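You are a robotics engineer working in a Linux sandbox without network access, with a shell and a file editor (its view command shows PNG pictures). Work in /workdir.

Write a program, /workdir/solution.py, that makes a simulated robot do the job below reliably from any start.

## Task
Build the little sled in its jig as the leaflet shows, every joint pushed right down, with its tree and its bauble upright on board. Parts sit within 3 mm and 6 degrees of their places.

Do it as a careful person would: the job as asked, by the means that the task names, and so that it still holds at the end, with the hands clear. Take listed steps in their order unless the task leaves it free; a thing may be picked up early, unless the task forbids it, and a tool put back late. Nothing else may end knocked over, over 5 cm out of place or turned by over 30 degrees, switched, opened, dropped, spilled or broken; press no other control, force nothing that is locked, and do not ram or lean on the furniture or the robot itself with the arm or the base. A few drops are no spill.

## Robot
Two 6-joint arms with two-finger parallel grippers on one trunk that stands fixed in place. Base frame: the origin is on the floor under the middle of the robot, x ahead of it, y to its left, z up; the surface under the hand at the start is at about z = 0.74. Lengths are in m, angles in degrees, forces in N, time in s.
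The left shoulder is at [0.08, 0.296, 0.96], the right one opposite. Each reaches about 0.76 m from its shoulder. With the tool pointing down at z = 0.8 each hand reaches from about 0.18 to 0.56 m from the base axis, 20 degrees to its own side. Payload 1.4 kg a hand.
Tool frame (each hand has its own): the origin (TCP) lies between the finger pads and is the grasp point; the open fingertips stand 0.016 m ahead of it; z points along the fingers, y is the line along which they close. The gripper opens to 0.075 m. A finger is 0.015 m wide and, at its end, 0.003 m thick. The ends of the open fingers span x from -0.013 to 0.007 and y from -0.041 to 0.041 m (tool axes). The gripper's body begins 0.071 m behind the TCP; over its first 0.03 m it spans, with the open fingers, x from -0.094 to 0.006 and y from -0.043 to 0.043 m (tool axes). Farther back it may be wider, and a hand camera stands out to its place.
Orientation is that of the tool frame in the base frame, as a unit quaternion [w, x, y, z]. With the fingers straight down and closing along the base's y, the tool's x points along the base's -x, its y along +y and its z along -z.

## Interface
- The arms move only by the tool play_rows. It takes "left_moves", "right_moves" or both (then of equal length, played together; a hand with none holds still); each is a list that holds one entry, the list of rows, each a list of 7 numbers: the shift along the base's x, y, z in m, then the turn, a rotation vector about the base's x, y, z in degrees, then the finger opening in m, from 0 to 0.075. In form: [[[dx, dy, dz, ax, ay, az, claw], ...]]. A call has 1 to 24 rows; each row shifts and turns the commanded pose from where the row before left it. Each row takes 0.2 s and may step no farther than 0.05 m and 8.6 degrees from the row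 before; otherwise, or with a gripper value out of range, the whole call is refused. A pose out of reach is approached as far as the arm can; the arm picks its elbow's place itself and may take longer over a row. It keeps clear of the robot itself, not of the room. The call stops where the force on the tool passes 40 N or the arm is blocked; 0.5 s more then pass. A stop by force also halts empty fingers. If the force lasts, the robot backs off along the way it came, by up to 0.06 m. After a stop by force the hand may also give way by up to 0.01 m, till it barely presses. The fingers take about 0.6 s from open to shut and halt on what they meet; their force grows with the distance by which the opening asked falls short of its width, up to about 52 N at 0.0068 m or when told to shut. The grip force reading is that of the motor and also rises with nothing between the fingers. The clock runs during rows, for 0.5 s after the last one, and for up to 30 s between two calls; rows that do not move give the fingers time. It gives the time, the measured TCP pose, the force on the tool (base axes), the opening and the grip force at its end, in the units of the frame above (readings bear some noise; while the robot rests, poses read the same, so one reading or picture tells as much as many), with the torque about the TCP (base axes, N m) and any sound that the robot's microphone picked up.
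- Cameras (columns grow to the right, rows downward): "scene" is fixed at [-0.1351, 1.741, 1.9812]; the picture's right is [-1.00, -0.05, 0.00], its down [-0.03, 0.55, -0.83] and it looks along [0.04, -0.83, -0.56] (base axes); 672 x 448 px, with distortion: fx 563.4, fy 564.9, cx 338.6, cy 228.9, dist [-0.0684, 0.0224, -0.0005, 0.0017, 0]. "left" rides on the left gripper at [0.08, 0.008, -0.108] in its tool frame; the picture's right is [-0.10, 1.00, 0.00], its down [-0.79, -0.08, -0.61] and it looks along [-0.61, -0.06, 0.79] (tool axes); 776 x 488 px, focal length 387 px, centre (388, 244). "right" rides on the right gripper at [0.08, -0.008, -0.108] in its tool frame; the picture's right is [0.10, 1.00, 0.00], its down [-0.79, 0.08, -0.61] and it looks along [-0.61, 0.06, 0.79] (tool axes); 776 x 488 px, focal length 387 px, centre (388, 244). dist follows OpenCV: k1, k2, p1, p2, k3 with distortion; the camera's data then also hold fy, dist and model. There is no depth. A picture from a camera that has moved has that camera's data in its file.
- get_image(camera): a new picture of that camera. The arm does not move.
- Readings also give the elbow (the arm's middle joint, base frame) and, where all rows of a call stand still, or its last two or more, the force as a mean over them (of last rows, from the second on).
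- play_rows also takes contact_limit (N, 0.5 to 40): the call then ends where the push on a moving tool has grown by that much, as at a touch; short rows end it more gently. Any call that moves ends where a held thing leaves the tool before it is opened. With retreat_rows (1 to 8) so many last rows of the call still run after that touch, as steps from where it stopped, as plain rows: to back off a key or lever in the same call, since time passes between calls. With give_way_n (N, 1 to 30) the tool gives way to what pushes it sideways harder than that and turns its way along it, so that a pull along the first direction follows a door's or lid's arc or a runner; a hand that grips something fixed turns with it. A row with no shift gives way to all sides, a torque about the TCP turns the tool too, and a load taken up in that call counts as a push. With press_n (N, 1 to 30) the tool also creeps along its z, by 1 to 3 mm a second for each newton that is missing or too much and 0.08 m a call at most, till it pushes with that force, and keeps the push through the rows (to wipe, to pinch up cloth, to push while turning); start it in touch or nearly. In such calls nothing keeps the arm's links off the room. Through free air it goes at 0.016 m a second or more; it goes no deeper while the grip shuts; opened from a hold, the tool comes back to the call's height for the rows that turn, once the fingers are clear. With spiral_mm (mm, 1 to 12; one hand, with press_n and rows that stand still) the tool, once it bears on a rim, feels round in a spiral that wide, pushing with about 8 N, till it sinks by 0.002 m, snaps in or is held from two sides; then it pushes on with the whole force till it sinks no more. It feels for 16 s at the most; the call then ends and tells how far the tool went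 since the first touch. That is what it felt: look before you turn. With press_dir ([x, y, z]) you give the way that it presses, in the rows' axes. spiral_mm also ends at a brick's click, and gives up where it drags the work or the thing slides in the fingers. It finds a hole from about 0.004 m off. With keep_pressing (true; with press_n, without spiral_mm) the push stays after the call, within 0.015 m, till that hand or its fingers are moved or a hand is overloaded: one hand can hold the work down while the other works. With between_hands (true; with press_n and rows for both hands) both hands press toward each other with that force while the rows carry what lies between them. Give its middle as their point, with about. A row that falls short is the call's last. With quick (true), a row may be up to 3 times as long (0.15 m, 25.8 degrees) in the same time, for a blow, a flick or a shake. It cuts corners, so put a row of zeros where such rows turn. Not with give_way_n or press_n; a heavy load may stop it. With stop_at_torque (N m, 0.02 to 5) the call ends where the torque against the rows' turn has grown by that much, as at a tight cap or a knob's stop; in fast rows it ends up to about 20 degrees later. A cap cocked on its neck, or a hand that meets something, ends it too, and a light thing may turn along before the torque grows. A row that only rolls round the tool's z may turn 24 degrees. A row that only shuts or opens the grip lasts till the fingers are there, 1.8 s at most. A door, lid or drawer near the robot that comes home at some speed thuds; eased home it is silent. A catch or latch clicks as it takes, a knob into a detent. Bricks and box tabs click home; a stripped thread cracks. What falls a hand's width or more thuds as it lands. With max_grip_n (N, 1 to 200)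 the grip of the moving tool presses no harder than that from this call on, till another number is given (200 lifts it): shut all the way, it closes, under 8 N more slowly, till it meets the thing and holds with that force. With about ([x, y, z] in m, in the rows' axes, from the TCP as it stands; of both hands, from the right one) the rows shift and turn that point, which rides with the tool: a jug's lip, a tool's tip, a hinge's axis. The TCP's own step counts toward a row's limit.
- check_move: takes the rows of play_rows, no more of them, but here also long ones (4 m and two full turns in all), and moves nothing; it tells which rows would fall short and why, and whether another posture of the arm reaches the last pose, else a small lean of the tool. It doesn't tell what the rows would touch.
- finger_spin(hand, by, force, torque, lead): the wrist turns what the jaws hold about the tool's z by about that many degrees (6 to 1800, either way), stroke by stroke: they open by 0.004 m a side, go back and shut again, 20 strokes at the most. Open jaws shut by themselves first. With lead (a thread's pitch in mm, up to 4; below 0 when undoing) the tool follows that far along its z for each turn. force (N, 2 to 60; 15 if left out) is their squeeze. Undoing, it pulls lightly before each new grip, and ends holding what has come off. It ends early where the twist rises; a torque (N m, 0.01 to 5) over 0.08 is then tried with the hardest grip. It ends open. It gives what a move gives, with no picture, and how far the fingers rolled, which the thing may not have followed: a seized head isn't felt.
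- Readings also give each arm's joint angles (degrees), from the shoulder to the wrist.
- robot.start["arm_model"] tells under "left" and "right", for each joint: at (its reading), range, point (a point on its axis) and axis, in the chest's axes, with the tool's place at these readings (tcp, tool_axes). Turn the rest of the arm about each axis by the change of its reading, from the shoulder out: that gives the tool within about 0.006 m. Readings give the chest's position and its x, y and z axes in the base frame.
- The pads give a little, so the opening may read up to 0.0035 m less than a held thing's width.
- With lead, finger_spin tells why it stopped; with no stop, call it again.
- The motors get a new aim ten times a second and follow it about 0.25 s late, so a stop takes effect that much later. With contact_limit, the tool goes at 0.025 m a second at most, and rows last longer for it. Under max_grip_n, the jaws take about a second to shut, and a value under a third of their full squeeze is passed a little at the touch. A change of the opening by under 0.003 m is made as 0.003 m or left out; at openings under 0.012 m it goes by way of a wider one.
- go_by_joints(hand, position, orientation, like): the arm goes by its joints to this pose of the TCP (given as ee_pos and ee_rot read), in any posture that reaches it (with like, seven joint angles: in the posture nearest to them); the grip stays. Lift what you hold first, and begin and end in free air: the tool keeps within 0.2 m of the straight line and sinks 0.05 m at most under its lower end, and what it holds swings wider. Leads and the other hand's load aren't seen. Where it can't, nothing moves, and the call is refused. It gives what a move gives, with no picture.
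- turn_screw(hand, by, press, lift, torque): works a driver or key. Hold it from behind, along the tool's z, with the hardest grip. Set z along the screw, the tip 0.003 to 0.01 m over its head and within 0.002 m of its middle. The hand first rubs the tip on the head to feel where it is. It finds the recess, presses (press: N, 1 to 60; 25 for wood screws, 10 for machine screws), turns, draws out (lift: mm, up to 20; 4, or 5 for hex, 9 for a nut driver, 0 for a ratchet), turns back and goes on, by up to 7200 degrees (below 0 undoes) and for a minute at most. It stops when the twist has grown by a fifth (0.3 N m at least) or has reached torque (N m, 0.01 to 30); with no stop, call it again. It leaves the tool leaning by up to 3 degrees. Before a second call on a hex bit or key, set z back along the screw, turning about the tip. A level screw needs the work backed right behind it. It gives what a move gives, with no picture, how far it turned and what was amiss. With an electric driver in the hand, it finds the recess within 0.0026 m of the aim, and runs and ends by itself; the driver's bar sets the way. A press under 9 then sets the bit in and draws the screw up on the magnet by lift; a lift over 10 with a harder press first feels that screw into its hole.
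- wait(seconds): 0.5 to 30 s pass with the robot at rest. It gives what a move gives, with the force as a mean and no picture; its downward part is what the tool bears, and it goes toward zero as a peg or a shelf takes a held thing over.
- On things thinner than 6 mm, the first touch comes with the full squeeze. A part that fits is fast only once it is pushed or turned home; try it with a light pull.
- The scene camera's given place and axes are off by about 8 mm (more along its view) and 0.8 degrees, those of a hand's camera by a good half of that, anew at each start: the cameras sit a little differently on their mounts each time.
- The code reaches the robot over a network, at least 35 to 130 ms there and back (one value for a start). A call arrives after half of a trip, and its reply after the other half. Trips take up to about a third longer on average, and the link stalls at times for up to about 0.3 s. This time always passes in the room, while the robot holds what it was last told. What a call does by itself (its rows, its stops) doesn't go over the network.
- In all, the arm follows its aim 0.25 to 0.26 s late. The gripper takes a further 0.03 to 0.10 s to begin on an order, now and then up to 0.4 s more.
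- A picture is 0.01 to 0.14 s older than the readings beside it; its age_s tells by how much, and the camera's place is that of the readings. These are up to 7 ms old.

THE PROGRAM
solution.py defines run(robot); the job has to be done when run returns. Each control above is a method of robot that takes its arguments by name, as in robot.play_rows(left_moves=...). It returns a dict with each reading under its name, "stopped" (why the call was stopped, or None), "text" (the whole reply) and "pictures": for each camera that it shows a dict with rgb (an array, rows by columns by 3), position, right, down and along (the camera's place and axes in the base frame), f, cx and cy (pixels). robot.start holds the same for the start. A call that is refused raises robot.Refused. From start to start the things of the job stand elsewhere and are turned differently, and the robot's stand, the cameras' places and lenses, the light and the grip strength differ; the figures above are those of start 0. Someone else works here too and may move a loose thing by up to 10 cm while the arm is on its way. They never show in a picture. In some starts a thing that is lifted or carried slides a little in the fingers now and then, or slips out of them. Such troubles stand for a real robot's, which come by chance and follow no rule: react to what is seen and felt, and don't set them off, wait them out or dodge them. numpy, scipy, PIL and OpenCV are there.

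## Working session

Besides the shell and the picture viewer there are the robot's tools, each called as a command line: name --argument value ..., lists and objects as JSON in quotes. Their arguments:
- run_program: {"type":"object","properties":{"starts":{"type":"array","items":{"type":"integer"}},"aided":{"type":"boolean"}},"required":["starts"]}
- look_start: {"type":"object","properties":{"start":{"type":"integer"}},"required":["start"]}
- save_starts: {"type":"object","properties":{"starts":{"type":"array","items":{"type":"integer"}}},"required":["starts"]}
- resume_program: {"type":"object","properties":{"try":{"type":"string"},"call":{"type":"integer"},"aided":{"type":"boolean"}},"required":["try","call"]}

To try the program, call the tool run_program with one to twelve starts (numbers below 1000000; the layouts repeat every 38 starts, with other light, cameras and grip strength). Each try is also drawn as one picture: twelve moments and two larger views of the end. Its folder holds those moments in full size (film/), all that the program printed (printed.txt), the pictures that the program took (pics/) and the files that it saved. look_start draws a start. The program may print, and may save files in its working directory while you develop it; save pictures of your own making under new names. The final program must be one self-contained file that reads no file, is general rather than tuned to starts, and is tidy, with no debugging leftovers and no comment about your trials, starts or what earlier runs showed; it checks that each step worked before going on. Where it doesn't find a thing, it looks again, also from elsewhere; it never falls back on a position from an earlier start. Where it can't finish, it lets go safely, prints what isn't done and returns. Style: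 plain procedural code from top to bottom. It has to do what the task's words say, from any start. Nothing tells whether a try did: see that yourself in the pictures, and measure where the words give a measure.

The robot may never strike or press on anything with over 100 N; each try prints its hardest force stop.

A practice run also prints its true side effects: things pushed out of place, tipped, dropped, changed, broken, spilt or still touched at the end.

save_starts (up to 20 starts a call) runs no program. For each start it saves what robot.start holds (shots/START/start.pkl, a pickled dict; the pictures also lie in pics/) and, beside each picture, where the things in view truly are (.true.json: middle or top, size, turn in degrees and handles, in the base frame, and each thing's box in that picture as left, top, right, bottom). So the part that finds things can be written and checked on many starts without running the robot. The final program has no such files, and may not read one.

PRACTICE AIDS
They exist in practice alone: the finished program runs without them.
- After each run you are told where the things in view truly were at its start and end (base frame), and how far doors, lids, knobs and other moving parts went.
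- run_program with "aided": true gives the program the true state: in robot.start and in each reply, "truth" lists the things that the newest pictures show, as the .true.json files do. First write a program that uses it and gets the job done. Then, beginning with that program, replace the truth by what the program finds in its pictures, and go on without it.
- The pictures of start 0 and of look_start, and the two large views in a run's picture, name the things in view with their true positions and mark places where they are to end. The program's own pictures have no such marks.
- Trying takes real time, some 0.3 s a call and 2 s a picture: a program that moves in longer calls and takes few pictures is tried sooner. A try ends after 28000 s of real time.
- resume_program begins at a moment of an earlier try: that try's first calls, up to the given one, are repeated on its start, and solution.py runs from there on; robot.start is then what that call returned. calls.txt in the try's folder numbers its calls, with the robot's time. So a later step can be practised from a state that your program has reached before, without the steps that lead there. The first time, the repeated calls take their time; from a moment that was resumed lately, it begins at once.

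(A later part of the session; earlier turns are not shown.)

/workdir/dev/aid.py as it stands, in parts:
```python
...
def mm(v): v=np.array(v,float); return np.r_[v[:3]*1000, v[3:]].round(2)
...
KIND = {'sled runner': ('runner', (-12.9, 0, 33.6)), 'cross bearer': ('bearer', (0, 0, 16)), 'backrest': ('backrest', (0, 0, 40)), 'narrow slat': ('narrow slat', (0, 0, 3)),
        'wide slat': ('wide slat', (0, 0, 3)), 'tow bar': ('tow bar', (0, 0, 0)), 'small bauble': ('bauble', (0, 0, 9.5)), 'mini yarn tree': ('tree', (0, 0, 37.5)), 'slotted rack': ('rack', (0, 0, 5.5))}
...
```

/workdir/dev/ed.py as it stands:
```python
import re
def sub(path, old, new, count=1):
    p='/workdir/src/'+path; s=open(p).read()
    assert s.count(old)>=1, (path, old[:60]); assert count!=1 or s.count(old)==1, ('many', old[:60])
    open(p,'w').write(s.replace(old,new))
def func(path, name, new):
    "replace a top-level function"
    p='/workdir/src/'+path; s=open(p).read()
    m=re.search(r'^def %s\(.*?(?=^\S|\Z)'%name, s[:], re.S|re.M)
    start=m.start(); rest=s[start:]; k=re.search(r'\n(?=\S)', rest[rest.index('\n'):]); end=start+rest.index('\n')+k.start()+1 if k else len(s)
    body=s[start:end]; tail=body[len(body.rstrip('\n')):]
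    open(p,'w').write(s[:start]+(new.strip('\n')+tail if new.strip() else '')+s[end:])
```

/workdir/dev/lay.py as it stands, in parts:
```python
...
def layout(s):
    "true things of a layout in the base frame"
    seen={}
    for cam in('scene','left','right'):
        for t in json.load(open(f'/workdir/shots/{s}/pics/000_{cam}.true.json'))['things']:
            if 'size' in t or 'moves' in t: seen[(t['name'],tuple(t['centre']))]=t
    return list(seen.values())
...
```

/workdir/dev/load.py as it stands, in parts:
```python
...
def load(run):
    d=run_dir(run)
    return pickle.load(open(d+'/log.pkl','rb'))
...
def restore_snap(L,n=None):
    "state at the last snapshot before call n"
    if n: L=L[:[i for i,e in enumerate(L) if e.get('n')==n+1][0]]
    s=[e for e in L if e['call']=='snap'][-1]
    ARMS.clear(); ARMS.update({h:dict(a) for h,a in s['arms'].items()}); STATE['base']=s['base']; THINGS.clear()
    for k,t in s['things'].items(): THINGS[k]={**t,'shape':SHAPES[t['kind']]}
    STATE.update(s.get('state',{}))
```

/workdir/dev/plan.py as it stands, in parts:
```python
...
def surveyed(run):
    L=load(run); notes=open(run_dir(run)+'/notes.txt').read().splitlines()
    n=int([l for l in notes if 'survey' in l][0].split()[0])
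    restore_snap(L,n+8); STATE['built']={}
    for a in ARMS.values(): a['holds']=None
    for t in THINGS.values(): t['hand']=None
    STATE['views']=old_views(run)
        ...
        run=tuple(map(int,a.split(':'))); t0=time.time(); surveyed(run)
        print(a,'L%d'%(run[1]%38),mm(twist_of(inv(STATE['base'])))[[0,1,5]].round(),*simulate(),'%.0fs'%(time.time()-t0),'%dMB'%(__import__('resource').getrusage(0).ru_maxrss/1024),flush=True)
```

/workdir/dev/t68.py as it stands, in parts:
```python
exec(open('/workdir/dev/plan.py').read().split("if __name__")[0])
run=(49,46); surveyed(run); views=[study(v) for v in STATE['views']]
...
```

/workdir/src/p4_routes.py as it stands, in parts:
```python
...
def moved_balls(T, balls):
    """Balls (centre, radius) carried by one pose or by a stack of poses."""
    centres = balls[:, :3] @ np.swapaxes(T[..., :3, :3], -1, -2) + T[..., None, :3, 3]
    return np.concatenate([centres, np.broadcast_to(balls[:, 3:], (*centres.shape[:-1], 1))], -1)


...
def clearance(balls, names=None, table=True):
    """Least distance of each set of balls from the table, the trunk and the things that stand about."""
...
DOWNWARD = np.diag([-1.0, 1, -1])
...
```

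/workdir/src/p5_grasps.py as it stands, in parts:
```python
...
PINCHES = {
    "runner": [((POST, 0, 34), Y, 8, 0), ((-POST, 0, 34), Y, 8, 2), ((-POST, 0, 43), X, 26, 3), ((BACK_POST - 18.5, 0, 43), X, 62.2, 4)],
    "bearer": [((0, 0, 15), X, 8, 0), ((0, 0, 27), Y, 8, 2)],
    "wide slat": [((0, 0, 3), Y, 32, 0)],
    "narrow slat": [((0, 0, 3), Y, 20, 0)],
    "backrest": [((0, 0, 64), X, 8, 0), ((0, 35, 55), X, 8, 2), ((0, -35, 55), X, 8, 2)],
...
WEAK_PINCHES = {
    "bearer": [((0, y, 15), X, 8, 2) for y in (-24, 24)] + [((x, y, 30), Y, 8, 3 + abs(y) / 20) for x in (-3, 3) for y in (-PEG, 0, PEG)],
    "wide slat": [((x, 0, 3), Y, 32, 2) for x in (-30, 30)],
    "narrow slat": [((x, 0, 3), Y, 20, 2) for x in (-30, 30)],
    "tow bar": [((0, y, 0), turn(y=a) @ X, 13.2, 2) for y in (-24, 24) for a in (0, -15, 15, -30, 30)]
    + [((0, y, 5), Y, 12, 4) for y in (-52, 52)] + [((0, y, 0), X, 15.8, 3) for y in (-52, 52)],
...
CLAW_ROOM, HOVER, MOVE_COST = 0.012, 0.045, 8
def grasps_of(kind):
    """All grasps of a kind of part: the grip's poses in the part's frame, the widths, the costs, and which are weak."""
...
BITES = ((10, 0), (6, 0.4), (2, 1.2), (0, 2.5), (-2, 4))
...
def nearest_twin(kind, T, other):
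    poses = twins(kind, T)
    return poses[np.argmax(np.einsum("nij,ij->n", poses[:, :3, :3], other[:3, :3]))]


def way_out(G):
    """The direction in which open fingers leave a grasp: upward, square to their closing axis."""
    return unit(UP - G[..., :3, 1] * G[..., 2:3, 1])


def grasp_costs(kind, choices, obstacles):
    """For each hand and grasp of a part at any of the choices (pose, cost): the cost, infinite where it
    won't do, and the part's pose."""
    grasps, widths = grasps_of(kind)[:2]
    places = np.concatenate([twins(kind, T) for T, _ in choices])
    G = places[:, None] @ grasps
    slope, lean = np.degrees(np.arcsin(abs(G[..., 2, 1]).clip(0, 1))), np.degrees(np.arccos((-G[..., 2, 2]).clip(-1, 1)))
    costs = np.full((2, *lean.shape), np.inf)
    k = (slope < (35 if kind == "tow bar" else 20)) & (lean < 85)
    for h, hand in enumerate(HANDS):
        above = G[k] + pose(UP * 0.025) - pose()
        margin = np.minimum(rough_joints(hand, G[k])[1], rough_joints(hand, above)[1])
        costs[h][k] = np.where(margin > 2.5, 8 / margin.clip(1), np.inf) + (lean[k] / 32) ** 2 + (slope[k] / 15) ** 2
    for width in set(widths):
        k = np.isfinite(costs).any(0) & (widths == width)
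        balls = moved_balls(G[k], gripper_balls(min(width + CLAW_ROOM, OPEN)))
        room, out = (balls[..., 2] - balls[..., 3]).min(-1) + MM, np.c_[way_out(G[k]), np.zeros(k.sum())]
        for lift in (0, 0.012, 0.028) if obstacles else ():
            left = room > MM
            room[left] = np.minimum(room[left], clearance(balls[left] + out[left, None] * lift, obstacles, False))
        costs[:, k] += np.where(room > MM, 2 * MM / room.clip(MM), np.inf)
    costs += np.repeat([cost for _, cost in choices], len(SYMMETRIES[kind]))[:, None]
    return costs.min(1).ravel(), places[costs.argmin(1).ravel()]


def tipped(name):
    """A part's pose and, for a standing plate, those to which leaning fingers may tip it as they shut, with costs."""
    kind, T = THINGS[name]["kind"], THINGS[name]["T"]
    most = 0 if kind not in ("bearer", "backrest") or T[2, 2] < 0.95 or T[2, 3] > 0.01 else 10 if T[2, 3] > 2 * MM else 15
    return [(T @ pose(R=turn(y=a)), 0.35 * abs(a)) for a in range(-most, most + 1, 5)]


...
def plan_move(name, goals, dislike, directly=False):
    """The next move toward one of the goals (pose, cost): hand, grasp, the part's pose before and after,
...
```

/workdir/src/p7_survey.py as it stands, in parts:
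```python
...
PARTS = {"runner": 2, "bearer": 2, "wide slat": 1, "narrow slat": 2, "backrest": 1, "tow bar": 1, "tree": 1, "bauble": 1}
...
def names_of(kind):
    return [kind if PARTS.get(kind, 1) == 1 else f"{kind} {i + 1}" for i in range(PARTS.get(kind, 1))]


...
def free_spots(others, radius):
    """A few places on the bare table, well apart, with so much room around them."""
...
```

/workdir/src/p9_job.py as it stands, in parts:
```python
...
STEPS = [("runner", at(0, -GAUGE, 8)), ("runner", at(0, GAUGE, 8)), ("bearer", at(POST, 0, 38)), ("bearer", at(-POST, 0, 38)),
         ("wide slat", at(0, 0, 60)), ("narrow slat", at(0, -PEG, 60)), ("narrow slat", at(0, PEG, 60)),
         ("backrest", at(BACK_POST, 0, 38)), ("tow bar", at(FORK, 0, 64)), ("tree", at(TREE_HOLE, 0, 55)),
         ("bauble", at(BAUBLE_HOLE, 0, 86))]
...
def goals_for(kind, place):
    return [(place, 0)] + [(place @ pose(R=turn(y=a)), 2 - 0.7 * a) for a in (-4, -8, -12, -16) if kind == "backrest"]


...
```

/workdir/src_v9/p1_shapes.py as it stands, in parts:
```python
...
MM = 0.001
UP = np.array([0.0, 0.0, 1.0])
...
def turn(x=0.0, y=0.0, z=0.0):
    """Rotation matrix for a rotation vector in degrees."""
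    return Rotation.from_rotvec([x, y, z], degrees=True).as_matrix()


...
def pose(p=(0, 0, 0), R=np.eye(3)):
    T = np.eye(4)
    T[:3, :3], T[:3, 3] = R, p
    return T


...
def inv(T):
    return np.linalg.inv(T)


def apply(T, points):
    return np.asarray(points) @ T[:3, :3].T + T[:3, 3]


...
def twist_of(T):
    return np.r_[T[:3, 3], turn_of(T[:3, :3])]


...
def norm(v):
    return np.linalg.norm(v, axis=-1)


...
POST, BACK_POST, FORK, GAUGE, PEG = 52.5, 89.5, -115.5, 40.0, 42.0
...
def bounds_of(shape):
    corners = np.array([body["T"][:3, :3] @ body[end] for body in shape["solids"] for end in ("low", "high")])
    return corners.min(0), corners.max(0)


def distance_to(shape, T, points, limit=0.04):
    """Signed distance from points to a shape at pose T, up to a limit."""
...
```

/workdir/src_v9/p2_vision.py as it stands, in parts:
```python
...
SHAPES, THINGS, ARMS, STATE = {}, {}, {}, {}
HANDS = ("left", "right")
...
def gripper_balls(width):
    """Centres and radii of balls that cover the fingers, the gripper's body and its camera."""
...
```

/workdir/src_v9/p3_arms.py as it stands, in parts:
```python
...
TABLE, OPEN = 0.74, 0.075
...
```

```bash
cd /workdir && python3 - <<'E'
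s=open('dev/plan.py').read()
s=s.replace("restore_snap(L,n+8);","restore_snap(L,n+8 if any(e.get('n')==n+9 for e in L) else None);")
open('dev/plan.py','w').write(s)
E
ls -la runs/049_start38/log.pkl runs/050_start88/log.pkl; cat > dev/t70.py <<'E'
exec(open('/workdir/dev/plan.py').read().split("if __name__")[0])
import tracemalloc
surveyed((49,48))
for k in PARTS:
    tracemalloc.start(); t0=time.time(); n=len(grasps_of(k)[0]); print(k,n,'grasps', tracemalloc.get_traced_memory()[1]>>20,'MB %.1fs'%(time.time()-t0)); tracemalloc.stop()
for kind,place in STEPS:
    left=[n for n in names_of(kind) if n not in STATE['built'] and n in THINGS]
    left.sort(key=lambda n:norm(THINGS[n]['T'][:3,3]-place[:3,3])); name=left[0]
    tracemalloc.start(); t0=time.time(); m=plan_move(name,goals_for(kind,place),0); print(name, m and m['cost'], tracemalloc.get_traced_memory()[1]>>20,'MB %.1fs'%(time.time()-t0)); tracemalloc.stop()
    if not m: print(mm(twist_of(inv(STATE['base'])@THINGS[name]['T'])), THINGS[name]['T'].round(3), {n:mm(twist_of(inv(STATE['base'])@t['T'])).round() for n,t in THINGS.items()})
    THINGS[name]['T']=nearest_twin(kind,place,THINGS[name]['T']); STATE['built'][name]=place
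E
export OMP_NUM_THREADS=1 OPENBLAS_NUM_THREADS=1; python3 dev/plan.py 50:88 50:89 50:85 > /tmp/b.txt 2>&1 & python3 dev/t70.py; wait; cat /tmp/b.txt
```

```text
-rw-r--r-- 1 agent agent 37487941 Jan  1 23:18 runs/049_start38/log.pkl
-rw-r--r-- 1 agent agent  7990009 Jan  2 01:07 runs/050_start88/log.pkl
runner 1442 grasps 55 MB 0.8s
bearer 3640 grasps 240 MB 3.0s
wide slat 1888 grasps 71 MB 0.6s
narrow slat 1888 grasps 71 MB 0.6s
backrest 1692 grasps 79 MB 0.6s
tow bar 6954 grasps 386 MB 5.4s
tree 720 grasps 24 MB 0.3s
bauble 720 grasps 25 MB 0.4s
runner 2 1.4867889236352165 11 MB 0.7s
runner 1 1.2068104488895188 10 MB 0.7s
bearer 1 2.8767535975921223 496 MB 5.4s
bearer 2 None 129 MB 8.7s
[ 297.96  322.43  743.98  125.39    4.84 -124.84] [[ 0.004  0.079 -0.997 -0.171]
 [ 0.002 -0.997 -0.079  0.246]
 [-1.    -0.001 -0.004  0.004]
 [ 0.     0.     0.     1.   ]] {'jig': array([468.,  76., 740.,  -0.,  -0.,  -0.]), 'leaflet': array([682.,  65., 740.,  -1.,   0.,  -2.]), 'rack': array([430., 267., 740.,  -0.,  -0.,  -7.]), 'ornament rack': array([ 519., -124.,  740.,    0.,   -0.,   -0.]), 'wide slat': array([ 359., -133.,  753.,   -0.,   -0.,   29.]), 'narrow slat 1': array([ 388., -186.,  753.,   -0.,   -0.,   29.]), 'narrow slat 2': array([330., -81., 753.,  -1.,  -0.,  29.]), 'slat rest': array([ 359., -133.,  740.,    0.,   -1.,   29.]), 'runner 1': array([468., 116., 748.,   0.,   0.,  -0.]), 'runner 2': array([468.,  36., 748.,   0.,   0.,  -0.]), 'backrest': array([499., 301., 744.,   0.,  -0.,  -7.]), 'bearer 1': array([521.,  76., 778.,   0.,   0.,  -0.]), 'bearer 2': array([ 298.,  322.,  744.,  125.,    5., -125.]), 'tow bar': array([ 427., -305.,  747.,   -0.,   -0.,   93.]), 'bauble': array([624., -13., 762.,  -2.,  -4.,  13.]), 'tree': array([ 611., -107.,  740.,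    0.,   -0.,    6.])}
wide slat 3.1538979988033353 37 MB 1.0s
narrow slat 2 2.040674738042441 123 MB 2.3s
narrow slat 1 5.451464413767537 54 MB 1.7s
backrest 2.037569287698713 138 MB 4.7s
tow bar 2.3948366010101907 486 MB 11.5s
tree 2.770476280210901 316 MB 9.5s
bauble 4.492006249053924 296 MB 6.2s
50:88 L12 [525.  73.   1.] runn:l3 runn:l2 bear:l5 bear:l1 wide:r5 narr:l3 narr:r8 back:l16t12 tow :NONE tree:r3 baub:r5 50s 979MB
50:89 L13 [422. 131.   0.] runn:l1 runn:l1 bear:l2 bear:l1 wide:l1 narr:l2 narr:l2 back:l1 tow :r3 tree:r2 baub:l15 76s 1136MB
50:85 L9 [473.  84.   1.] runn:l1 runn:l1 bear:l3 bear:l1 wide:l2 narr:l2 narr:l3 back:l2 tow :r7 tree:r2 baub:r7 63s 1364MB
```

```bash
cd /workdir && cat src/p1_shapes.py
```

```text
"""Builds the little sled in its jig, in the order of the leaflet.

The hand cameras do all the measuring: the edges of known shapes are fitted to their pictures,
which places the hands, the loose parts and the part in the fingers relative to the jig.
World frame: the origin is on the table under the sled's deck, x to the sled's rear, z up.
Lengths are in metres (shapes are drawn in millimetres), angles in degrees.
"""
import re
from itertools import islice, product

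import cv2
import numpy as np
from scipy.linalg import block_diag
from scipy.optimize import least_squares
from scipy.spatial import cKDTree
from scipy.spatial.distance import cdist
from scipy.spatial.transform import Rotation

MM = 0.001
UP = np.array([0.0, 0.0, 1.0])


# ---------------------------------------------------------------- poses

def turn(x=0.0, y=0.0, z=0.0):
    """Rotation matrix for a rotation vector in degrees."""
    return Rotation.from_rotvec([x, y, z], degrees=True).as_matrix()


def turn_of(R):
    return Rotation.from_matrix(R).as_rotvec(degrees=True)


def pose(p=(0, 0, 0), R=np.eye(3)):
    T = np.eye(4)
    T[:3, :3], T[:3, 3] = R, p
    return T


def at(x=0.0, y=0.0, z=0.0, yaw=0.0):
    """Level pose from millimetres and degrees."""
    return pose(np.array([x, y, z]) * MM, turn(z=yaw))


def inv(T):
    return np.linalg.inv(T)


def apply(T, points):
    return np.asarray(points) @ T[:3, :3].T + T[:3, 3]


def twist(v):
    """Pose for a small shift (m) and turn (degrees)."""
    return pose(v[:3], turn(*v[3:]))


def twist_of(T):
    return np.r_[T[:3, 3], turn_of(T[:3, :3])]


def shifted(T, shift):
    return pose(T[:3, 3] + shift, T[:3, :3])


def gap(A, B):
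    """Shift and turn, in the outer axes, that take pose A to pose B."""
    return np.r_[B[:3, 3] - A[:3, 3], turn_of(B[:3, :3] @ A[:3, :3].T)]


def between(A, B, share):
    d = gap(A, B) * share
    return pose(A[:3, 3] + d[:3], turn(*d[3:]) @ A[:3, :3])


def norm(v):
    return np.linalg.norm(v, axis=-1)


def unit(v):
    return v / (norm(v)[..., None] + 1e-12)


def heading(v):
    return np.degrees(np.arctan2(v[1], v[0]))


def spread(shift, angle, lift=None, tilt=None):
    """Standard deviations of a pose, from millimetres and degrees."""
    lift, tilt = shift if lift is None else lift, angle if tilt is None else tilt
    return np.array([shift * MM, shift * MM, lift * MM, tilt, tilt, angle]) + 1e-7


# ---------------------------------------------------------------- shapes
# A shape holds points on its edges, each with the edge's direction, the normals and finishes of
# its two faces and its kind, and a list of solids for occlusion and clearance.

BOARD, BOARD_SIDE, PLY, BURNT, RED, BLUE, YARN, GOLD, BLACK, PAPER = range(10)
TONE = np.array([0.7, 0.4, 0.55, 0.25, 0.55, 0.2, 0.55, 0.55, 0.2, 0.9])
RIDGE, GROOVE, SMOOTH = range(3)
AXES = {"z": np.eye(3), "y": turn(x=90), "x": np.array([[0.0, 0, 1], [1, 0, 0], [0, 1, 0]])}
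CELLS_PER_MM = 4


def arc(x, y, radius, start, end, count, radius_y=None):
    a = np.radians(np.linspace(start, end, count))
    return list(zip(x + radius * np.cos(a), y + (radius_y or radius) * np.sin(a)))


def disc(x, y, radius):
    return arc(x, y, radius, 0, 345, 24)


def rectangle(x, y, length, width, radius=0):
    corners = ((1, 1, 0), (-1, 1, 90), (-1, -1, 180), (1, -1, 270))
    return [point for sx, sy, a in corners
            for point in arc(x + sx * (length / 2 - radius), y + sy * (width / 2 - radius), radius, a, a + 90,
                             5 if radius else 1)]


def edge_rows(start, end, normal_a, normal_b, kind, finish_a, finish_b, step=2.0):
    start, end = np.array(start, float), np.array(end, float)
    count = int(norm(end - start) / step + 0.7)
    return [[*(start + (i + 0.5) / count * (end - start)), *unit(end - start), *normal_a, *normal_b,
             kind, finish_a, finish_b] for i in range(count)]


def make_shape(rows, solids=(), axis="z"):
    rows, A = np.array(rows).reshape(-1, 15), AXES[axis]
    return {"point": rows[:, :3] @ A.T * MM, "along": rows[:, 3:6] @ A.T, "a": rows[:, 6:9] @ A.T,
            "b": rows[:, 9:12] @ A.T, "kind": rows[:, 12].astype(int), "finish": rows[:, 13:].astype(int),
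            "solids": list(solids)}


def solid(rings, low, high, axis="z"):
    """An extruded outline with holes, as a map of the signed distance to that outline."""
    rings = [np.array(ring, float) for ring in rings]
    corner, far = rings[0].min(0) - 1, rings[0].max(0) + 1
    mask = np.zeros(((far - corner)[::-1] * CELLS_PER_MM + 2).astype(int), np.uint8)
    cv2.fillPoly(mask, [np.round((ring - corner) * CELLS_PER_MM * 16).astype(np.int32) for ring in rings], 1, shift=4)
    depth = cv2.distanceTransform(1 - mask, cv2.DIST_L2, 5) - cv2.distanceTransform(mask, cv2.DIST_L2, 5)
    return {"T": pose(R=AXES[axis]), "low": np.r_[corner, low] * MM, "high": np.r_[far, high] * MM,
            "depth": depth * (MM / CELLS_PER_MM)}


def prism(outline, low, high, axis, face, side, holes=(), ends=(0, 1), walls=True, filled=True):
    rows = []
    for index, ring in enumerate([outline, *holes]):
        P = np.array(ring, float)
        if (cv2.contourArea(P.astype(np.float32), True) > 0) == (index > 0):
            P = P[::-1]
        Q = np.roll(P, -1, 0)
        along = np.c_[unit(Q - P), np.zeros(len(P))]
        out = np.cross(along, UP)
        for i in range(len(P)):
            for end in ends:
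                z = (low, high)[end]
                rows += edge_rows([*P[i], z], [*Q[i], z], UP * (2 * end - 1), out[i], RIDGE, face, side)
            if walls:
                kind = SMOOTH if along[i] @ along[i - 1] > 0.85 else RIDGE if out[i - 1] @ along[i] < 0 else GROOVE
                rows += edge_rows([*P[i], low], [*P[i], high], out[i - 1], out[i], kind, side, side)
    return make_shape(rows, [solid([outline, *holes], low, high, axis)] if filled else [], axis)


def cone(low, high, radius_low, radius_high, finish, ends=(0, 1), slices=1):
    rows, ring = [], np.c_[arc(0, 0, 1, 0, 350, 36), np.zeros(36)]
    out = unit(unit(ring + np.roll(ring, -1, 0)) + UP * (radius_low - radius_high) / (high - low))
    rims = ring * radius_low + UP * low, ring * radius_high + UP * high
    for i in range(36):
        rows += edge_rows(rims[0][i], rims[1][i], out[i - 1], out[i], SMOOTH, finish, finish)
        for end in ends:
            rows += edge_rows(rims[end][i], rims[end][(i + 1) % 36], UP * (2 * end - 1), out[i], RIDGE, finish, finish,
                              step=1.5)
    z = np.linspace(low, high, slices + 1)
    radii = np.interp((z[1:] + z[:-1]) / 2, (low, high), (radius_low, radius_high))
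    return make_shape(rows, [solid([disc(0, 0, r)], z[i], z[i + 1]) for i, r in enumerate(radii)])


def joined(*shapes):
    shape = {key: np.concatenate([s[key] for s in shapes]) for key in shapes[0] if key != "solids"}
    return {**shape, "solids": [body for s in shapes for body in s["solids"]]}


def board(outline, height, holes=()):
    return joined(prism(outline, 0, height, "z", BOARD, BOARD_SIDE, holes, ends=(1,), walls=False),
                  prism(outline, 0, height, "z", BOARD_SIDE, PLY, ends=(0,), walls=False, filled=False))


def notch(middle, mouth, bottom):
    lip = mouth + 2.1 * np.sign(bottom - mouth)
    return [(middle + 6.2, mouth), (middle + 4.15, lip), (middle + 4.15, bottom),
            (middle - 4.15, bottom), (middle - 4.15, lip), (middle - 6.2, mouth)]


POST, BACK_POST, FORK, GAUGE, PEG = 52.5, 89.5, -115.5, 40.0, 42.0
TREE_HOLE, BAUBLE_HOLE, BALL = -28.0, 20.0, 22.5
FEET = [(55, 0), *notch(GAUGE, 0, 10), *notch(-GAUGE, 0, 10), (-55, 0)]


def runner_shape():
    outline = [(BACK_POST + 12.6, 0)]
    for x in (BACK_POST, POST, -POST):
        outline += [(x + 12.6, 12), (x + 12.6, 50), *notch(x, 50, 40), (x - 12.6, 50), (x - 16, 12)]
    outline += arc(-65.5, 56, 44, -99, -166.5, 8)[:-1] + arc(FORK, 56, 12.5, -55, 70, 8)
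    outline += [(FORK + 4.25, 52), (FORK - 4.25, 52)] + arc(FORK, 56, 12.5, 110, 245, 8)
    return prism(outline + arc(-65.5, 56, 56, -168, -90, 11)[1:], -4, 4, "y", PLY, BURNT)


def bearer_shape():
    pegs = [joined(prism(rectangle(0, y, 8, 8), 22, 29.5, "z", PLY, PLY, ends=()),
                   prism(rectangle(0, y, 5.5, 5.5), 29.5, 32, "z", PLY, PLY, ends=(1,), walls=False))
            for y in (-PEG, 0, PEG)]
    return joined(prism(FEET + [(-55, 22), (55, 22)], -4, 4, "x", PLY, BURNT), *pegs)


def slat_shape(width, finish, holes=()):
    holes = [rectangle(-POST, 0, 8.3, 8.3), rectangle(POST, 0, 8.3, 8.3), *holes]
    return prism(rectangle(0, 0, 155, width, 4.4), 0, 6, "z", finish, BURNT, holes)


def tow_bar_shape():
    ends = [joined(prism(disc(0, 0, 3.9), *sorted((s * 34, s * 46)), "y", PLY, PLY, ends=()),
                   prism(rectangle(0, 0, 15.8, 15.8), *sorted((s * 46, s * 58)), "y", RED, RED)) for s in (-1, 1)]
    return joined(prism(disc(0, 0, 6.6), -33.7, 33.7, "y", RED, RED), *ends)


def bauble_shape():
    """The origin is the middle of the ball; the ball's outline depends on the view and is added later."""
    shape = cone(21.5, 30, 6.3, 6.3, GOLD, ends=(1,))
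    for z in np.arange(-BALL, BALL, 5):
        shape["solids"].append(solid([disc(0, 0, np.sqrt(BALL ** 2 - (z + 2.5) ** 2) - 0.8)], z, z + 5))
    shape["solids"].append(solid([disc(0, 0, 1.5)], 30, 41))
    return {**shape, "ball": BALL * MM}


def jig_shape():
    slots = [rectangle(3.8, y, 197.2, 8.2) for y in (-GAUGE, GAUGE)]
    arrow = [(-86, 0), (-66, -17.5), (-66, -6), (-50, -6), (-50, 6), (-66, 6), (-66, 17.5)]
    return joined(board(rectangle(-3, 0, 246.1, 136.2, 5), 16, slots),
                  prism(arrow, 16, 16.1, "z", BURNT, BOARD, ends=(1,), walls=False, filled=False))


def rack_shape():
    slots = [rectangle(x, 42, 9.4, 111.8) for x in (65, -15, -85)] + [rectangle(6.5, y, 197.5, 9.4) for y in (-85, -40)]
    return board(rectangle(0, 0, 241, 211, 5), 11, slots)


def slat_rest_shape():
    rails = [prism(rectangle(x, 0, 8, 170), 4, 13, "z", BOARD, BOARD_SIDE, ends=(1,)) for x in (-39, 39)]
    return joined(board(rectangle(0, 0, 130, 170), 4), *rails)


def leaflet_shape():
    """The leaflet leans back on its stand; the origin is the middle of its foot."""
    corners, face = [(0, -210, 4), (0, 210, 4), (150, 210, 265), (150, -210, 265)], unit(np.array([-261.0, 0, 150]))
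    rows = [row for a, b in zip(corners, corners[1:] + corners[:1])
            for row in edge_rows(a, b, face, unit(np.cross(np.subtract(b, a), face)), RIDGE, PAPER, PAPER, 8)]
    return make_shape(rows, [solid([[(-2, 0), (150, 265), (190, 0)]], -210, 210, "y")])


def make_shapes():
    return {
        "leaflet": leaflet_shape(),
        "jig": jig_shape(), "rack": rack_shape(), "slat rest": slat_rest_shape(),
        "ornament rack": board(rectangle(0, 0, 58, 138, 4), 16, [disc(0, 38, 12), disc(0, -40, 4)]),
        "runner": runner_shape(), "bearer": bearer_shape(),
        "wide slat": slat_shape(32, PLY, [disc(TREE_HOLE, 0, 3.2), disc(BAUBLE_HOLE, 0, 10.3)]),
        "narrow slat": slat_shape(20, RED),
        "backrest": prism(FEET + arc(0, 49.6, 55, 180, 0, 25, 30.4), -4, 4, "x", RED, BURNT),
        "tow bar": tow_bar_shape(),
        "tree": joined(cone(0, 11, 3, 3, PLY, ends=(0,)), cone(11, 22, 10.5, 10.5, BURNT, ends=(0,)),
                       cone(22, 75, 14, 3.2, YARN, slices=6)),
        "bauble": bauble_shape(),
    }


def depth_at(body, xy):
    cell = ((xy - body["low"][:2]) * (CELLS_PER_MM / MM) + 0.5).astype(int)
    rows, columns = body["depth"].shape
    return body["depth"][cell[..., 1].clip(0, rows - 1), cell[..., 0].clip(0, columns - 1)]


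def bounds_of(shape):
    corners = np.array([body["T"][:3, :3] @ body[end] for body in shape["solids"] for end in ("low", "high")])
    return corners.min(0), corners.max(0)


def distance_to(shape, T, points, limit=0.04):
    """Signed distance from points to a shape at pose T, up to a limit."""
    result, local = np.full(len(points), limit), apply(inv(T), points)
    low, high = bounds_of(shape)
    near = np.flatnonzero(((local > low - limit) & (local < high + limit)).all(1))
    for body in shape["solids"] if len(near) else ():
        P = local[near] @ body["T"][:3, :3]
        beyond = np.maximum(body["low"] - P, P - body["high"])
        flat, outside = depth_at(body, P[:, :2]), norm(beyond[:, :2].clip(0))
        d = np.c_[np.where(outside > 0, np.hypot(flat, outside), flat), beyond[:, 2]]
        result[near] = np.minimum(result[near], norm(d.clip(0)) + d.max(1).clip(None, 0))
    return result


def hidden_by(shape, T, points):
    """Which points (camera frame) lie behind or inside a shape at pose T."""
    hidden, steps = np.zeros(len(points), bool), (np.arange(20) + 0.5) / 20
    for body in shape["solids"]:
        M = inv(T @ body["T"])
        eye, ray = M[:3, 3], points @ M[:3, :3].T + 1e-12
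        t0, t1 = (body["low"] + 0.15 * MM - eye) / ray, (body["high"] - 0.15 * MM - eye) / ray
        enter, leave = np.minimum(t0, t1).max(1).clip(0), np.maximum(t0, t1).min(1).clip(None, 0.998)
        k = np.flatnonzero((enter < leave) & ~hidden)
        if not len(k):
            continue
        t = enter[k, None] + (leave - enter)[k, None] * steps
        hidden[k] = (depth_at(body, eye[:2] + t[..., None] * ray[k, None, :2]) < -0.4 * MM).any(1)
    return hidden
```

```bash
cd /workdir && python3 - <<'E'
exec(open('dev/ed.py').read())
func('p5_grasps.py','grasps_of','''
def batches(poses):
    return np.array_split(poses, len(poses) // 600 + 1)


def fits_around(kind, grasps, width):
    """At which of the grasps only the fingers' pads touch the part."""
    balls = moved_balls(grasps, gripper_balls(width + 2 * MM))
    distance = distance_to(SHAPES[kind], np.eye(4), balls[..., :3].reshape(-1, 3), 0.04)
    return (distance.reshape(balls.shape[:2]) > balls[..., 3]).all(1)


def grasps_of(kind):
    """All grasps of a kind of part: the grip's poses in the part's frame, the widths, the costs, and which are weak."""
    if "grasps" not in SHAPES[kind]:
        poses, facts = [], []
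        for weak, pinches in enumerate((PINCHES[kind], WEAK_PINCHES.get(kind, ()))):
            for (point, axis, width, cost), angle, side, (beyond, shallow) in product(pinches, range(0, 360, 5), (1, -1), BITES):
                ahead = turn(*axis * angle) @ np.cross(axis, X if axis[1] else Y)
                R = np.c_[np.cross(side * axis, ahead), side * axis, ahead]
                poses.append(pose(np.array(point) * MM + ahead * (beyond - 16) * MM, R))
                facts.append((width * MM, cost + shallow, weak))
        poses, facts, fits = np.array(poses), np.array(facts), np.zeros(len(poses), bool)
        for width in set(facts[:, 0]):
            k = facts[:, 0] == width
            fits[k] = np.concatenate([fits_around(kind, some, width) for some in batches(poses[k])])
        SHAPES[kind]["grasps"] = poses[fits], *facts[fits].T
    return SHAPES[kind]["grasps"]
''')
sub('p5_grasps.py','''def grasp_costs(kind, choices, obstacles):''','''def finger_room(grips, width, obstacles):
    """How much room fingers, opened for a width, have at each of the grips and on their way out of it."""
    balls = moved_balls(grips, gripper_balls(min(width + CLAW_ROOM, OPEN)))
    room, out = (balls[..., 2] - balls[..., 3]).min(-1) + MM, np.c_[way_out(grips), np.zeros(len(grips))]
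    for lift in (0, 0.012, 0.028) if obstacles else ():
        left = room > MM
        room[left] = np.minimum(room[left], clearance(balls[left] + out[left, None] * lift, obstacles, False))
    return room


def grasp_costs(kind, choices, obstacles):''')
sub('p5_grasps.py','''        balls = moved_balls(G[k], gripper_balls(min(width + CLAW_ROOM, OPEN)))
        room, out = (balls[..., 2] - balls[..., 3]).min(-1) + MM, np.c_[way_out(G[k]), np.zeros(k.sum())]
        for lift in (0, 0.012, 0.028) if obstacles else ():
            left = room > MM
            room[left] = np.minimum(room[left], clearance(balls[left] + out[left, None] * lift, obstacles, False))
''','''        room = np.concatenate([finger_room(some, width, obstacles) for some in batches(G[k])])
''')
sub('p5_grasps.py','''"bearer": [((0, y, 15), X, 8, 2) for y in (-24, 24)] + [((x, y, 30), Y, 8, 3 + abs(y) / 20) for x in (-3, 3) for y in (-PEG, 0, PEG)],''',
'''"bearer": [((0, y, 15), X, 8, 2) for y in (-24, 24)] + [((0, y, 11), UP, 22, 2) for y in (-21, 21)]
    + [((x, y, 30), Y, 8, 3 + abs(y) / 20) for x in (-3, 3) for y in (-PEG, 0, PEG)],''')
E
cat > dev/t66.py <<'E'
exec(open('/workdir/dev/plan.py').read().split("if __name__")[0])
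run=tuple(map(int,sys.argv[1].split(':'))); name=sys.argv[2]
surveyed(run); kind=THINGS[name]['kind']
for k,place in STEPS:
    if k==kind: break
    left=[n for n in names_of(k) if n not in STATE['built'] and n in THINGS]; n=left[0]
    THINGS[n]['T']=nearest_twin(k,place,THINGS[n]['T']); STATE['built'][n]=place
print({n:mm(twist_of(inv(STATE['base'])@t['T'])).round().tolist() for n,t in THINGS.items() if n not in STATE['built']})
others=[n for n in THINGS if n!=name]
g,w,b,weak=grasps_of(kind)
def show(tag,c):
    c=c+np.tile(b,2); i=np.argmin(c); print(tag,np.isfinite(c).sum(),'best %.1f'%c[i],HANDS[i//len(g)],'w',w[i%len(g)],'weak',weak[i%len(g)])
show('free',grasp_costs(kind,tipped(name),())[0]); show('all',grasp_costs(kind,tipped(name),others)[0])
for o in others:
    if o not in STATE['built']: show('without '+o,grasp_costs(kind,tipped(name),[n for n in others if n!=o])[0])
show('goal',grasp_costs(kind,goals_for(kind,place),others)[0]+30*np.tile(weak,2))
print('spots',[mm(np.r_[apply(inv(STATE['base']),s),0,0,0])[:2].round() for s in free_spots(others, norm(np.subtract(*bounds_of(SHAPES[kind]))) / 2 + 0.025)])
for i in range(3):
    m=plan_move(name,goals_for(kind,place),0)
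    if not m: print('NONE'); break
    print(name,m['hand'],m['cost'],mm(twist_of(inv(STATE['base'])@m['from']@m['grasp']@pose(R=DOWNWARD))),mm(twist_of(inv(STATE['base'])@m['to']@m['grasp']@pose(R=DOWNWARD))),m['width']); THINGS[name]['T']=m['to']
    if m['final']: break
print('%dMB'%(__import__('resource').getrusage(0).ru_maxrss/1024))
E
export OMP_NUM_THREADS=1 OPENBLAS_NUM_THREADS=1; python3 dev/t66.py 49:48 "bearer 2" > /tmp/a.txt 2>&1 & python3 dev/t66.py 50:88 "tow bar" > /tmp/b.txt 2>&1; wait; cat /tmp/a.txt /tmp/b.txt
```

```text
{'jig': [468.0, 76.0, 740.0, -0.0, -0.0, -0.0], 'leaflet': [682.0, 65.0, 740.0, -1.0, 0.0, -2.0], 'rack': [430.0, 267.0, 740.0, -0.0, -0.0, -7.0], 'ornament rack': [519.0, -124.0, 740.0, 0.0, -0.0, -0.0], 'wide slat': [359.0, -133.0, 753.0, -0.0, -0.0, 29.0], 'narrow slat 1': [388.0, -186.0, 753.0, -0.0, -0.0, 29.0], 'narrow slat 2': [330.0, -81.0, 753.0, -1.0, -0.0, 29.0], 'slat rest': [359.0, -133.0, 740.0, 0.0, -1.0, 29.0], 'backrest': [499.0, 301.0, 744.0, 0.0, -0.0, -7.0], 'bearer 1': [420.0, 311.0, 744.0, 0.0, 1.0, -7.0], 'bearer 2': [298.0, 322.0, 744.0, 125.0, 5.0, -125.0], 'tow bar': [427.0, -305.0, 747.0, -0.0, -0.0, 93.0], 'bauble': [624.0, -13.0, 762.0, -2.0, -4.0, 13.0], 'tree': [611.0, -107.0, 740.0, 0.0, -0.0, 6.0]}
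free 293 best 4.2 left w 0.022 weak 1.0
all 146 best 4.2 left w 0.022 weak 1.0
without jig 146 best 4.2 left w 0.022 weak 1.0
without leaflet 146 best 4.2 left w 0.022 weak 1.0
without rack 203 best 4.2 left w 0.022 weak 1.0
without ornament rack 146 best 4.2 left w 0.022 weak 1.0
without wide slat 146 best 4.2 left w 0.022 weak 1.0
without narrow slat 1 146 best 4.2 left w 0.022 weak 1.0
without narrow slat 2 146 best 4.2 left w 0.022 weak 1.0
without slat rest 146 best 4.2 left w 0.022 weak 1.0
without backrest 146 best 4.2 left w 0.022 weak 1.0
without bearer 1 146 best 4.2 left w 0.022 weak 1.0
without tow bar 146 best 4.2 left w 0.022 weak 1.0
without bauble 146 best 4.2 left w 0.022 weak 1.0
without tree 146 best 4.2 left w 0.022 weak 1.0
goal 988 best 0.8 left w 0.008 weak 0.0
spots [array([ 580., -280.]), array([ 540., -380.])]
NONE
353MB
{'jig': [525.0, 73.0, 740.0, 0.0, 0.0, 1.0], 'leaflet': [755.0, 56.0, 740.0, -1.0, -0.0, -1.0], 'rack': [506.0, 265.0, 740.0, -0.0, 0.0, -9.0], 'ornament rack': [579.0, -126.0, 740.0, 0.0, -0.0, 1.0], 'slat rest': [408.0, -163.0, 740.0, -0.0, -1.0, 18.0], 'tow bar': [681.0, 64.0, 747.0, -0.0, -0.0, 158.0], 'bauble': [658.0, -71.0, 762.0, -0.0, -4.0, 6.0], 'tree': [664.0, -218.0, 740.0, -0.0, -1.0, 7.0]}
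free 24 best 9.8 left w 0.012 weak 1.0
all 0 best inf left w 0.0132 weak 0.0
without jig 0 best inf left w 0.0132 weak 0.0
without leaflet 0 best inf left w 0.0132 weak 0.0
without rack 0 best inf left w 0.0132 weak 0.0
without ornament rack 0 best inf left w 0.0132 weak 0.0
without slat rest 0 best inf left w 0.0132 weak 0.0
without bauble 0 best inf left w 0.0132 weak 0.0
without tree 0 best inf left w 0.0132 weak 0.0
goal 6926 best 0.5 left w 0.0132 weak 0.0
spots [array([280., 160.]), array([ 540., -300.]), array([ 600., -380.])]
NONE
326MB
```

```bash
cd /workdir && cat dev/lay.py; ls shots | tr '\n' ' '; ls shots/10 shots/10/pics; python3 - <<'E'
import json,glob
f=glob.glob('/workdir/shots/10/pics/*scene*true.json')[0]
d=json.load(open(f))
print(d.keys() if isinstance(d,dict) else len(d))
for t in (d['things'] if isinstance(d,dict) else d): print({k:v for k,v in t.items() if k not in('box',)})
E
```

```text
import json
def layout(s):
    "true things of a layout in the base frame"
    seen={}
    for cam in('scene','left','right'):
        for t in json.load(open(f'/workdir/shots/{s}/pics/000_{cam}.true.json'))['things']:
            if 'size' in t or 'moves' in t: seen[(t['name'],tuple(t['centre']))]=t
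    return list(seen.values())
def jig_of(s):
    P=truth_poses(layout(s))
    for k,T,t in P:
        if k=='backrest': return T@at(-52.9,-261,-4)
    for k,T,t in P:
        if k=='rack': return T@at(12,-219,0)
0 1 10 11 12 13 14 15 16 17 18 19 2 20 21 22 23 24 25 26 27 28 29 3 30 31 32 33 34 35 36 37 4 5 6 7 8 9 shots/10:
pics
start.pkl

shots/10/pics:
000_left.json
000_left.png
000_left.true.json
000_right.json
000_right.png
000_right.true.json
000_scene.json
000_scene.png
000_scene.true.json
dict_keys(['time_s', 'things'])
{'name': 'sled runner', 'centre': [0.416, 0.232, 0.778], 'size': [0.008, 0.23, 0.067], 'yaw': -97.0, 'tilt': 0, 'foot_top_z': [0.744, 0.811]}
{'name': 'sled runner', 'centre': [0.411, 0.188, 0.778], 'size': [0.008, 0.23, 0.067], 'yaw': -97.0, 'tilt': 0, 'foot_top_z': [0.744, 0.811]}
{'name': 'cross bearer', 'centre': [0.283, 0.325, 0.744], 'size': [0.11, 0.008, 0.032], 'yaw': 94.0, 'tilt': 90, 'foot_top_z': [0.74, 0.748]}
{'name': 'cross bearer', 'centre': [0.421, 0.314, 0.76], 'size': [0.11, 0.008, 0.032], 'yaw': -97.0, 'tilt': 0, 'foot_top_z': [0.744, 0.776]}
{'name': 'backrest', 'centre': [0.5, 0.305, 0.784], 'size': [0.11, 0.008, 0.08], 'yaw': -97.0, 'tilt': 0, 'foot_top_z': [0.744, 0.824]}
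{'name': 'narrow slat', 'centre': [0.332, -0.077, 0.756], 'size': [0.02, 0.155, 0.006], 'yaw': -61.0, 'tilt': 0, 'foot_top_z': [0.753, 0.759]}
{'name': 'narrow slat', 'centre': [0.391, -0.182, 0.756], 'size': [0.02, 0.155, 0.006], 'yaw': -61.0, 'tilt': 0, 'foot_top_z': [0.753, 0.759]}
{'name': 'wide slat', 'centre': [0.361, -0.129, 0.756], 'size': [0.032, 0.155, 0.006], 'yaw': -61.0, 'tilt': 0, 'foot_top_z': [0.753, 0.759]}
{'name': 'tow bar', 'centre': [0.429, -0.3, 0.748], 'size': [0.116, 0.016, 0.016], 'yaw': -177.0, 'tilt': 0, 'foot_top_z': [0.74, 0.756]}
{'name': 'small bauble', 'centre': [0.624, -0.009, 0.772], 'size': [0.045, 0.045, 0.064], 'yaw': 28.0, 'tilt': 0, 'foot_top_z': [0.74, 0.804]}
{'name': 'mini yarn tree', 'centre': [0.614, -0.102, 0.777], 'size': [0.028, 0.028, 0.075], 'yaw': 29.0, 'tilt': 0, 'foot_top_z': [0.74, 0.815]}
{'name': 'green mailer left front ear', 'centre': [0.305, -0.463, 0.741], 'handles': [[0.308, -0.452, 0.741]], 'moves': 'turns', 'axis': [1.0, 0.0, 0.0], 'pivot': [0.302, -0.48, 0.741], 'now': -0.0, 'shut_open': [90.0, 0.0]}
{'name': 'slotted rack', 'centre': [0.431, 0.271, 0.745], 'size': [0.211, 0.241, 0.011], 'yaw': -97.0, 'tilt': 0, 'foot_top_z': [0.74, 0.751]}
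{'name': 'green mailer left outer wall', 'centre': [0.375, -0.445, 0.741], 'moves': 'turns', 'axis': [1.0, 0.0, 0.0], 'pivot': [0.375, -0.477, 0.741], 'now': -0.0, 'shut_open': [90.0, 0.0]}
{'name': 'green mailer left wall top', 'centre': [0.375, -0.41, 0.741], 'moves': 'turns', 'axis': [1.0, 0.0, 0.0], 'pivot': [0.375, -0.414, 0.741], 'now': -0.0, 'shut_open': [90.0, 0.0]}
{'name': 'green mailer left inner wall', 'centre': [0.375, -0.376, 0.741], 'handles': [[0.375, -0.353, 0.741]], 'moves': 'turns', 'axis': [1.0, 0.0, 0.0], 'pivot': [0.375, -0.407, 0.741], 'now': -0.0, 'shut_open': [90.0, 0.0]}
```

```bash
cd /workdir && cat > dev/t71.py <<'E'
exec(open('/workdir/dev/load.py').read()); exec(open('/workdir/dev/lay.py').read())
for s in range(38):
    L=layout(s); out=[]
    for t in L:
        if t['name'] in KIND:
            k=KIND[t['name']][0]; c=np.array(t['centre'])*1000
            std=(k in('runner','bearer','backrest') and t['foot_top_z'][0]>0.742 and t['tilt']==0) or ('slat' in k and t['foot_top_z'][0]>0.75)
            if not std or k in('backrest','wide slat'): out.append('%s(%d,%d|%d,%d%s)'%(k[:4],c[0],c[1],t['yaw'],t['tilt'],'' if t['foot_top_z'][0]<0.742 else '^'))
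    print(s,*out)
E
python3 dev/t71.py
```

```text
0 bear(328,129|-152,0) bear(649,284|66,0) back(524,376|-87,0^) wide(438,-109|-96,0^) tow (672,-61|-69,0) baub(634,-77|40,0) tree(567,-213|5,101) rack(462,331|-87,0)
1 bear(539,221|-65,0) bear(230,100|26,0) back(421,334|-85,0^) wide(325,-127|-76,0^) tow (575,-181|-63,0) baub(587,-64|120,0) tree(476,-264|160,101) rack(360,286|-85,0)
2 bear(263,197|-107,0) back(492,362|-89,0^) wide(330,-90|-98,0^) tow (597,296|-85,0) baub(550,-118|165,0) tree(480,-195|122,0)
3 bear(313,247|91,0) back(539,305|-94,0^) wide(379,-165|-103,0^) tow (580,-176|94,0) baub(635,-161|156,0) tree(583,-274|8,0)
4 bear(465,417|-147,0) bear(668,224|-82,0) back(552,334|-82,0^) wide(401,-91|-86,0^) tow (679,-219|-89,0) baub(660,-141|2,0) tree(601,-261|8,101)
5 bear(349,226|99,0) back(600,310|-95,0^) wide(357,-112|-98,0^) tow (660,-250|180,0) baub(617,-108|11,0) tree(418,-264|-12,0)
6 bear(295,65|144,0) back(430,307|-90,0^) wide(354,-159|-74,0^) tow (602,-213|82,0) baub(495,-79|-88,0^) tree(581,-115|-55,0) rack(365,265|-90,0)
7 back(542,380|-81,0^) wide(388,-85|-80,0^) tow (672,24|112,0) baub(641,-84|93,0) tree(739,-140|12,0)
8 bear(293,214|-174,0) bear(335,474|24,0) back(462,377|-90,0^) wide(287,-30|-89,0^) tow (579,150|63,0) baub(577,79|-85,0) tree(440,-232|161,0)
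9 bear(293,106|84,0) bear(465,166|-178,0) back(488,331|-94,0^) wide(364,-94|-86,0^) tow (532,-8|-8,0) baub(574,-261|-132,121) tree(433,-272|157,0) rack(421,293|-94,0)
10 bear(283,325|94,90) back(500,305|-97,0^) wide(361,-129|-61,0^) tow (429,-300|-177,0) baub(624,-9|28,0) tree(614,-102|29,0) rack(431,271|-97,0)
11 bear(252,269|-176,0) back(473,441|-90,0^) wide(293,-46|-90,0^) tow (238,117|160,0) baub(511,65|-128,0) tree(512,-115|-104,0) rack(408,399|-90,0)
12 bear(390,419|179,0) back(575,302|-100,0^) wide(400,-154|-73,0^) tow (674,69|68,0) baub(648,-66|-44,0) tree(656,-212|154,0)
13 bear(458,447|3,0) back(476,352|-91,0^) wide(309,-68|-96,0^) tow (563,-131|77,0) baub(602,-9|-1,121) tree(492,-185|-161,0)
14 bear(365,303|104,0) bear(390,111|-158,0) back(626,318|-87,0^) wide(429,-140|-86,0^) tow (691,-187|94,0) baub(623,2|16,7^) tree(517,-267|-15,0)
15 bear(274,319|-101,0) bear(619,334|-64,0) back(527,309|-89,0^) wide(371,-135|-82,0^) tow (628,-251|50,0) baub(612,-97|-132,0) tree(411,-273|3,0)
16 bear(302,91|134,0) bear(528,212|8,0) back(519,393|-88,0^) wide(369,-115|-69,0^) tow (623,16|88,0) baub(589,-96|43,0) tree(525,-174|-89,0) rack(456,348|-88,0)
17 bear(299,188|98,0) back(541,335|-81,0^) wide(359,-117|-100,0^) tow (599,21|-102,0) baub(588,-91|126,0) tree(487,-274|76,0)
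18 bear(283,297|-51,0) bear(625,309|82,0) back(526,330|-94,0^) wide(339,-94|-83,0^) tow (683,-193|56,0) baub(616,-220|11,0) tree(394,-271|-176,0) rack(458,293|-94,0)
19 bear(555,323|-73,0) back(403,419|-80,0^) wide(300,-47|-89,0^) tow (652,-71|-163,0) baub(473,84|-69,0) tree(573,-41|-108,101)
20 bear(271,250|82,0) bear(613,242|-52,0) back(491,390|-89,0^) wide(373,-96|-76,0^) tow (514,37|9,0) baub(623,-37|-145,0) tree(647,-137|70,0)
21 bear(464,464|177,0) bear(568,299|-97,0) back(457,358|-85,0^) wide(358,-56|-91,0^) tow (635,-76|118,0) baub(594,32|34,0) tree(563,-143|-165,0)
22 bear(334,145|8,0) bear(636,285|-96,0) back(534,343|-90,0^) wide(408,-157|-77,0^) tow (579,-13|16,0) baub(601,-127|-57,0) tree(673,-65|-150,0)
23 bear(398,457|-170,0) bear(562,239|39,0) back(453,351|-94,0^) wide(303,-35|-98,0^) tow (517,-180|-123,0) baub(466,30|-92,0^) tree(347,-174|-5,0) rack(384,314|-94,0)
24 bear(286,205|55,0) bear(288,310|33,0) back(547,327|-91,0^) wide(359,-149|-88,0^) tow (602,97|87,0) baub(611,-20|104,0) tree(655,-197|-66,0)
25 bear(234,221|76,0) bear(320,474|25,0) back(482,364|-86,0^) wide(308,-86|-91,0^) tow (553,-19|-77,0) baub(602,7|-105,97) tree(543,-101|86,101) rack(420,318|-86,0)
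26 bear(602,285|90,0) back(481,417|-83,0^) wide(337,-4|-85,0^) tow (616,-62|-90,0) baub(596,94|-19,123) tree(552,-118|-44,0)
27 back(454,330|-84,0^) wide(309,-109|-82,0^) tow (563,3|65,0) baub(564,-104|-6,0) tree(524,-166|-106,0) rack(394,281|-84,0)
28 bear(274,326|-113,0) bear(494,166|-173,0) back(512,327|-90,0^) wide(364,-130|-87,0^) tow (596,-48|-173,0) baub(519,-75|20,0) tree(610,-103|-74,0)
29 bear(248,445|137,0) back(545,433|-90,0^) wide(336,-34|-85,0^) tow (548,92|-103,0) baub(544,-43|-89,0) tree(541,-113|173,0) rack(480,391|-90,0)
30 back(488,330|-88,0^) wide(293,-148|-108,0^) tow (554,-126|-97,0) baub(632,-162|23,119) tree(513,-230|32,0)
31 bear(483,44|53,0) back(679,-161|-144,0^) wide(298,-333|-134,0^) tow (453,-610|-59,0) baub(446,-457|-106,0) tree(397,-520|-162,0)
32 bear(636,184|62,0) bear(436,419|180,0) back(515,312|-93,0^) wide(343,-105|-105,0^) tow (620,5|-69,0) baub(574,-21|37,0) tree(628,-207|-34,0) rack(448,273|-93,0)
33 bear(248,238|-85,0) bear(490,273|0,0) back(475,434|-89,0^) wide(307,12|-80,0^) tow (350,-185|17,0) baub(573,7|-29,0) tree(592,-94|-93,0) rack(410,391|-89,0)
34 bear(265,252|-59,0) bear(606,188|79,0) back(512,327|-90,0^) wide(352,-127|-64,0^) tow (662,-190|28,0) baub(619,-34|-64,122) tree(524,-112|-79,0^) rack(447,285|-90,0)
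35 bear(290,126|123,0) back(534,317|-87,0^) wide(346,-110|-82,0^) tow (605,72|92,0) baub(586,-131|46,0) tree(512,-226|-11,0)
36 bear(355,463|-142,0) bear(669,176|-105,0) back(540,378|-89,0^) wide(415,-110|-81,0^) tow (698,-116|-128,0) baub(479,12|-6,0) tree(557,-102|-115,0)
37 bear(542,308|-90,0) bear(217,204|-102,0) back(454,380|-87,0^) wide(302,-110|-102,0^) tow (516,-221|24,0) baub(471,46|177,34) tree(519,-149|115,0) rack(391,334|-87,0)
```

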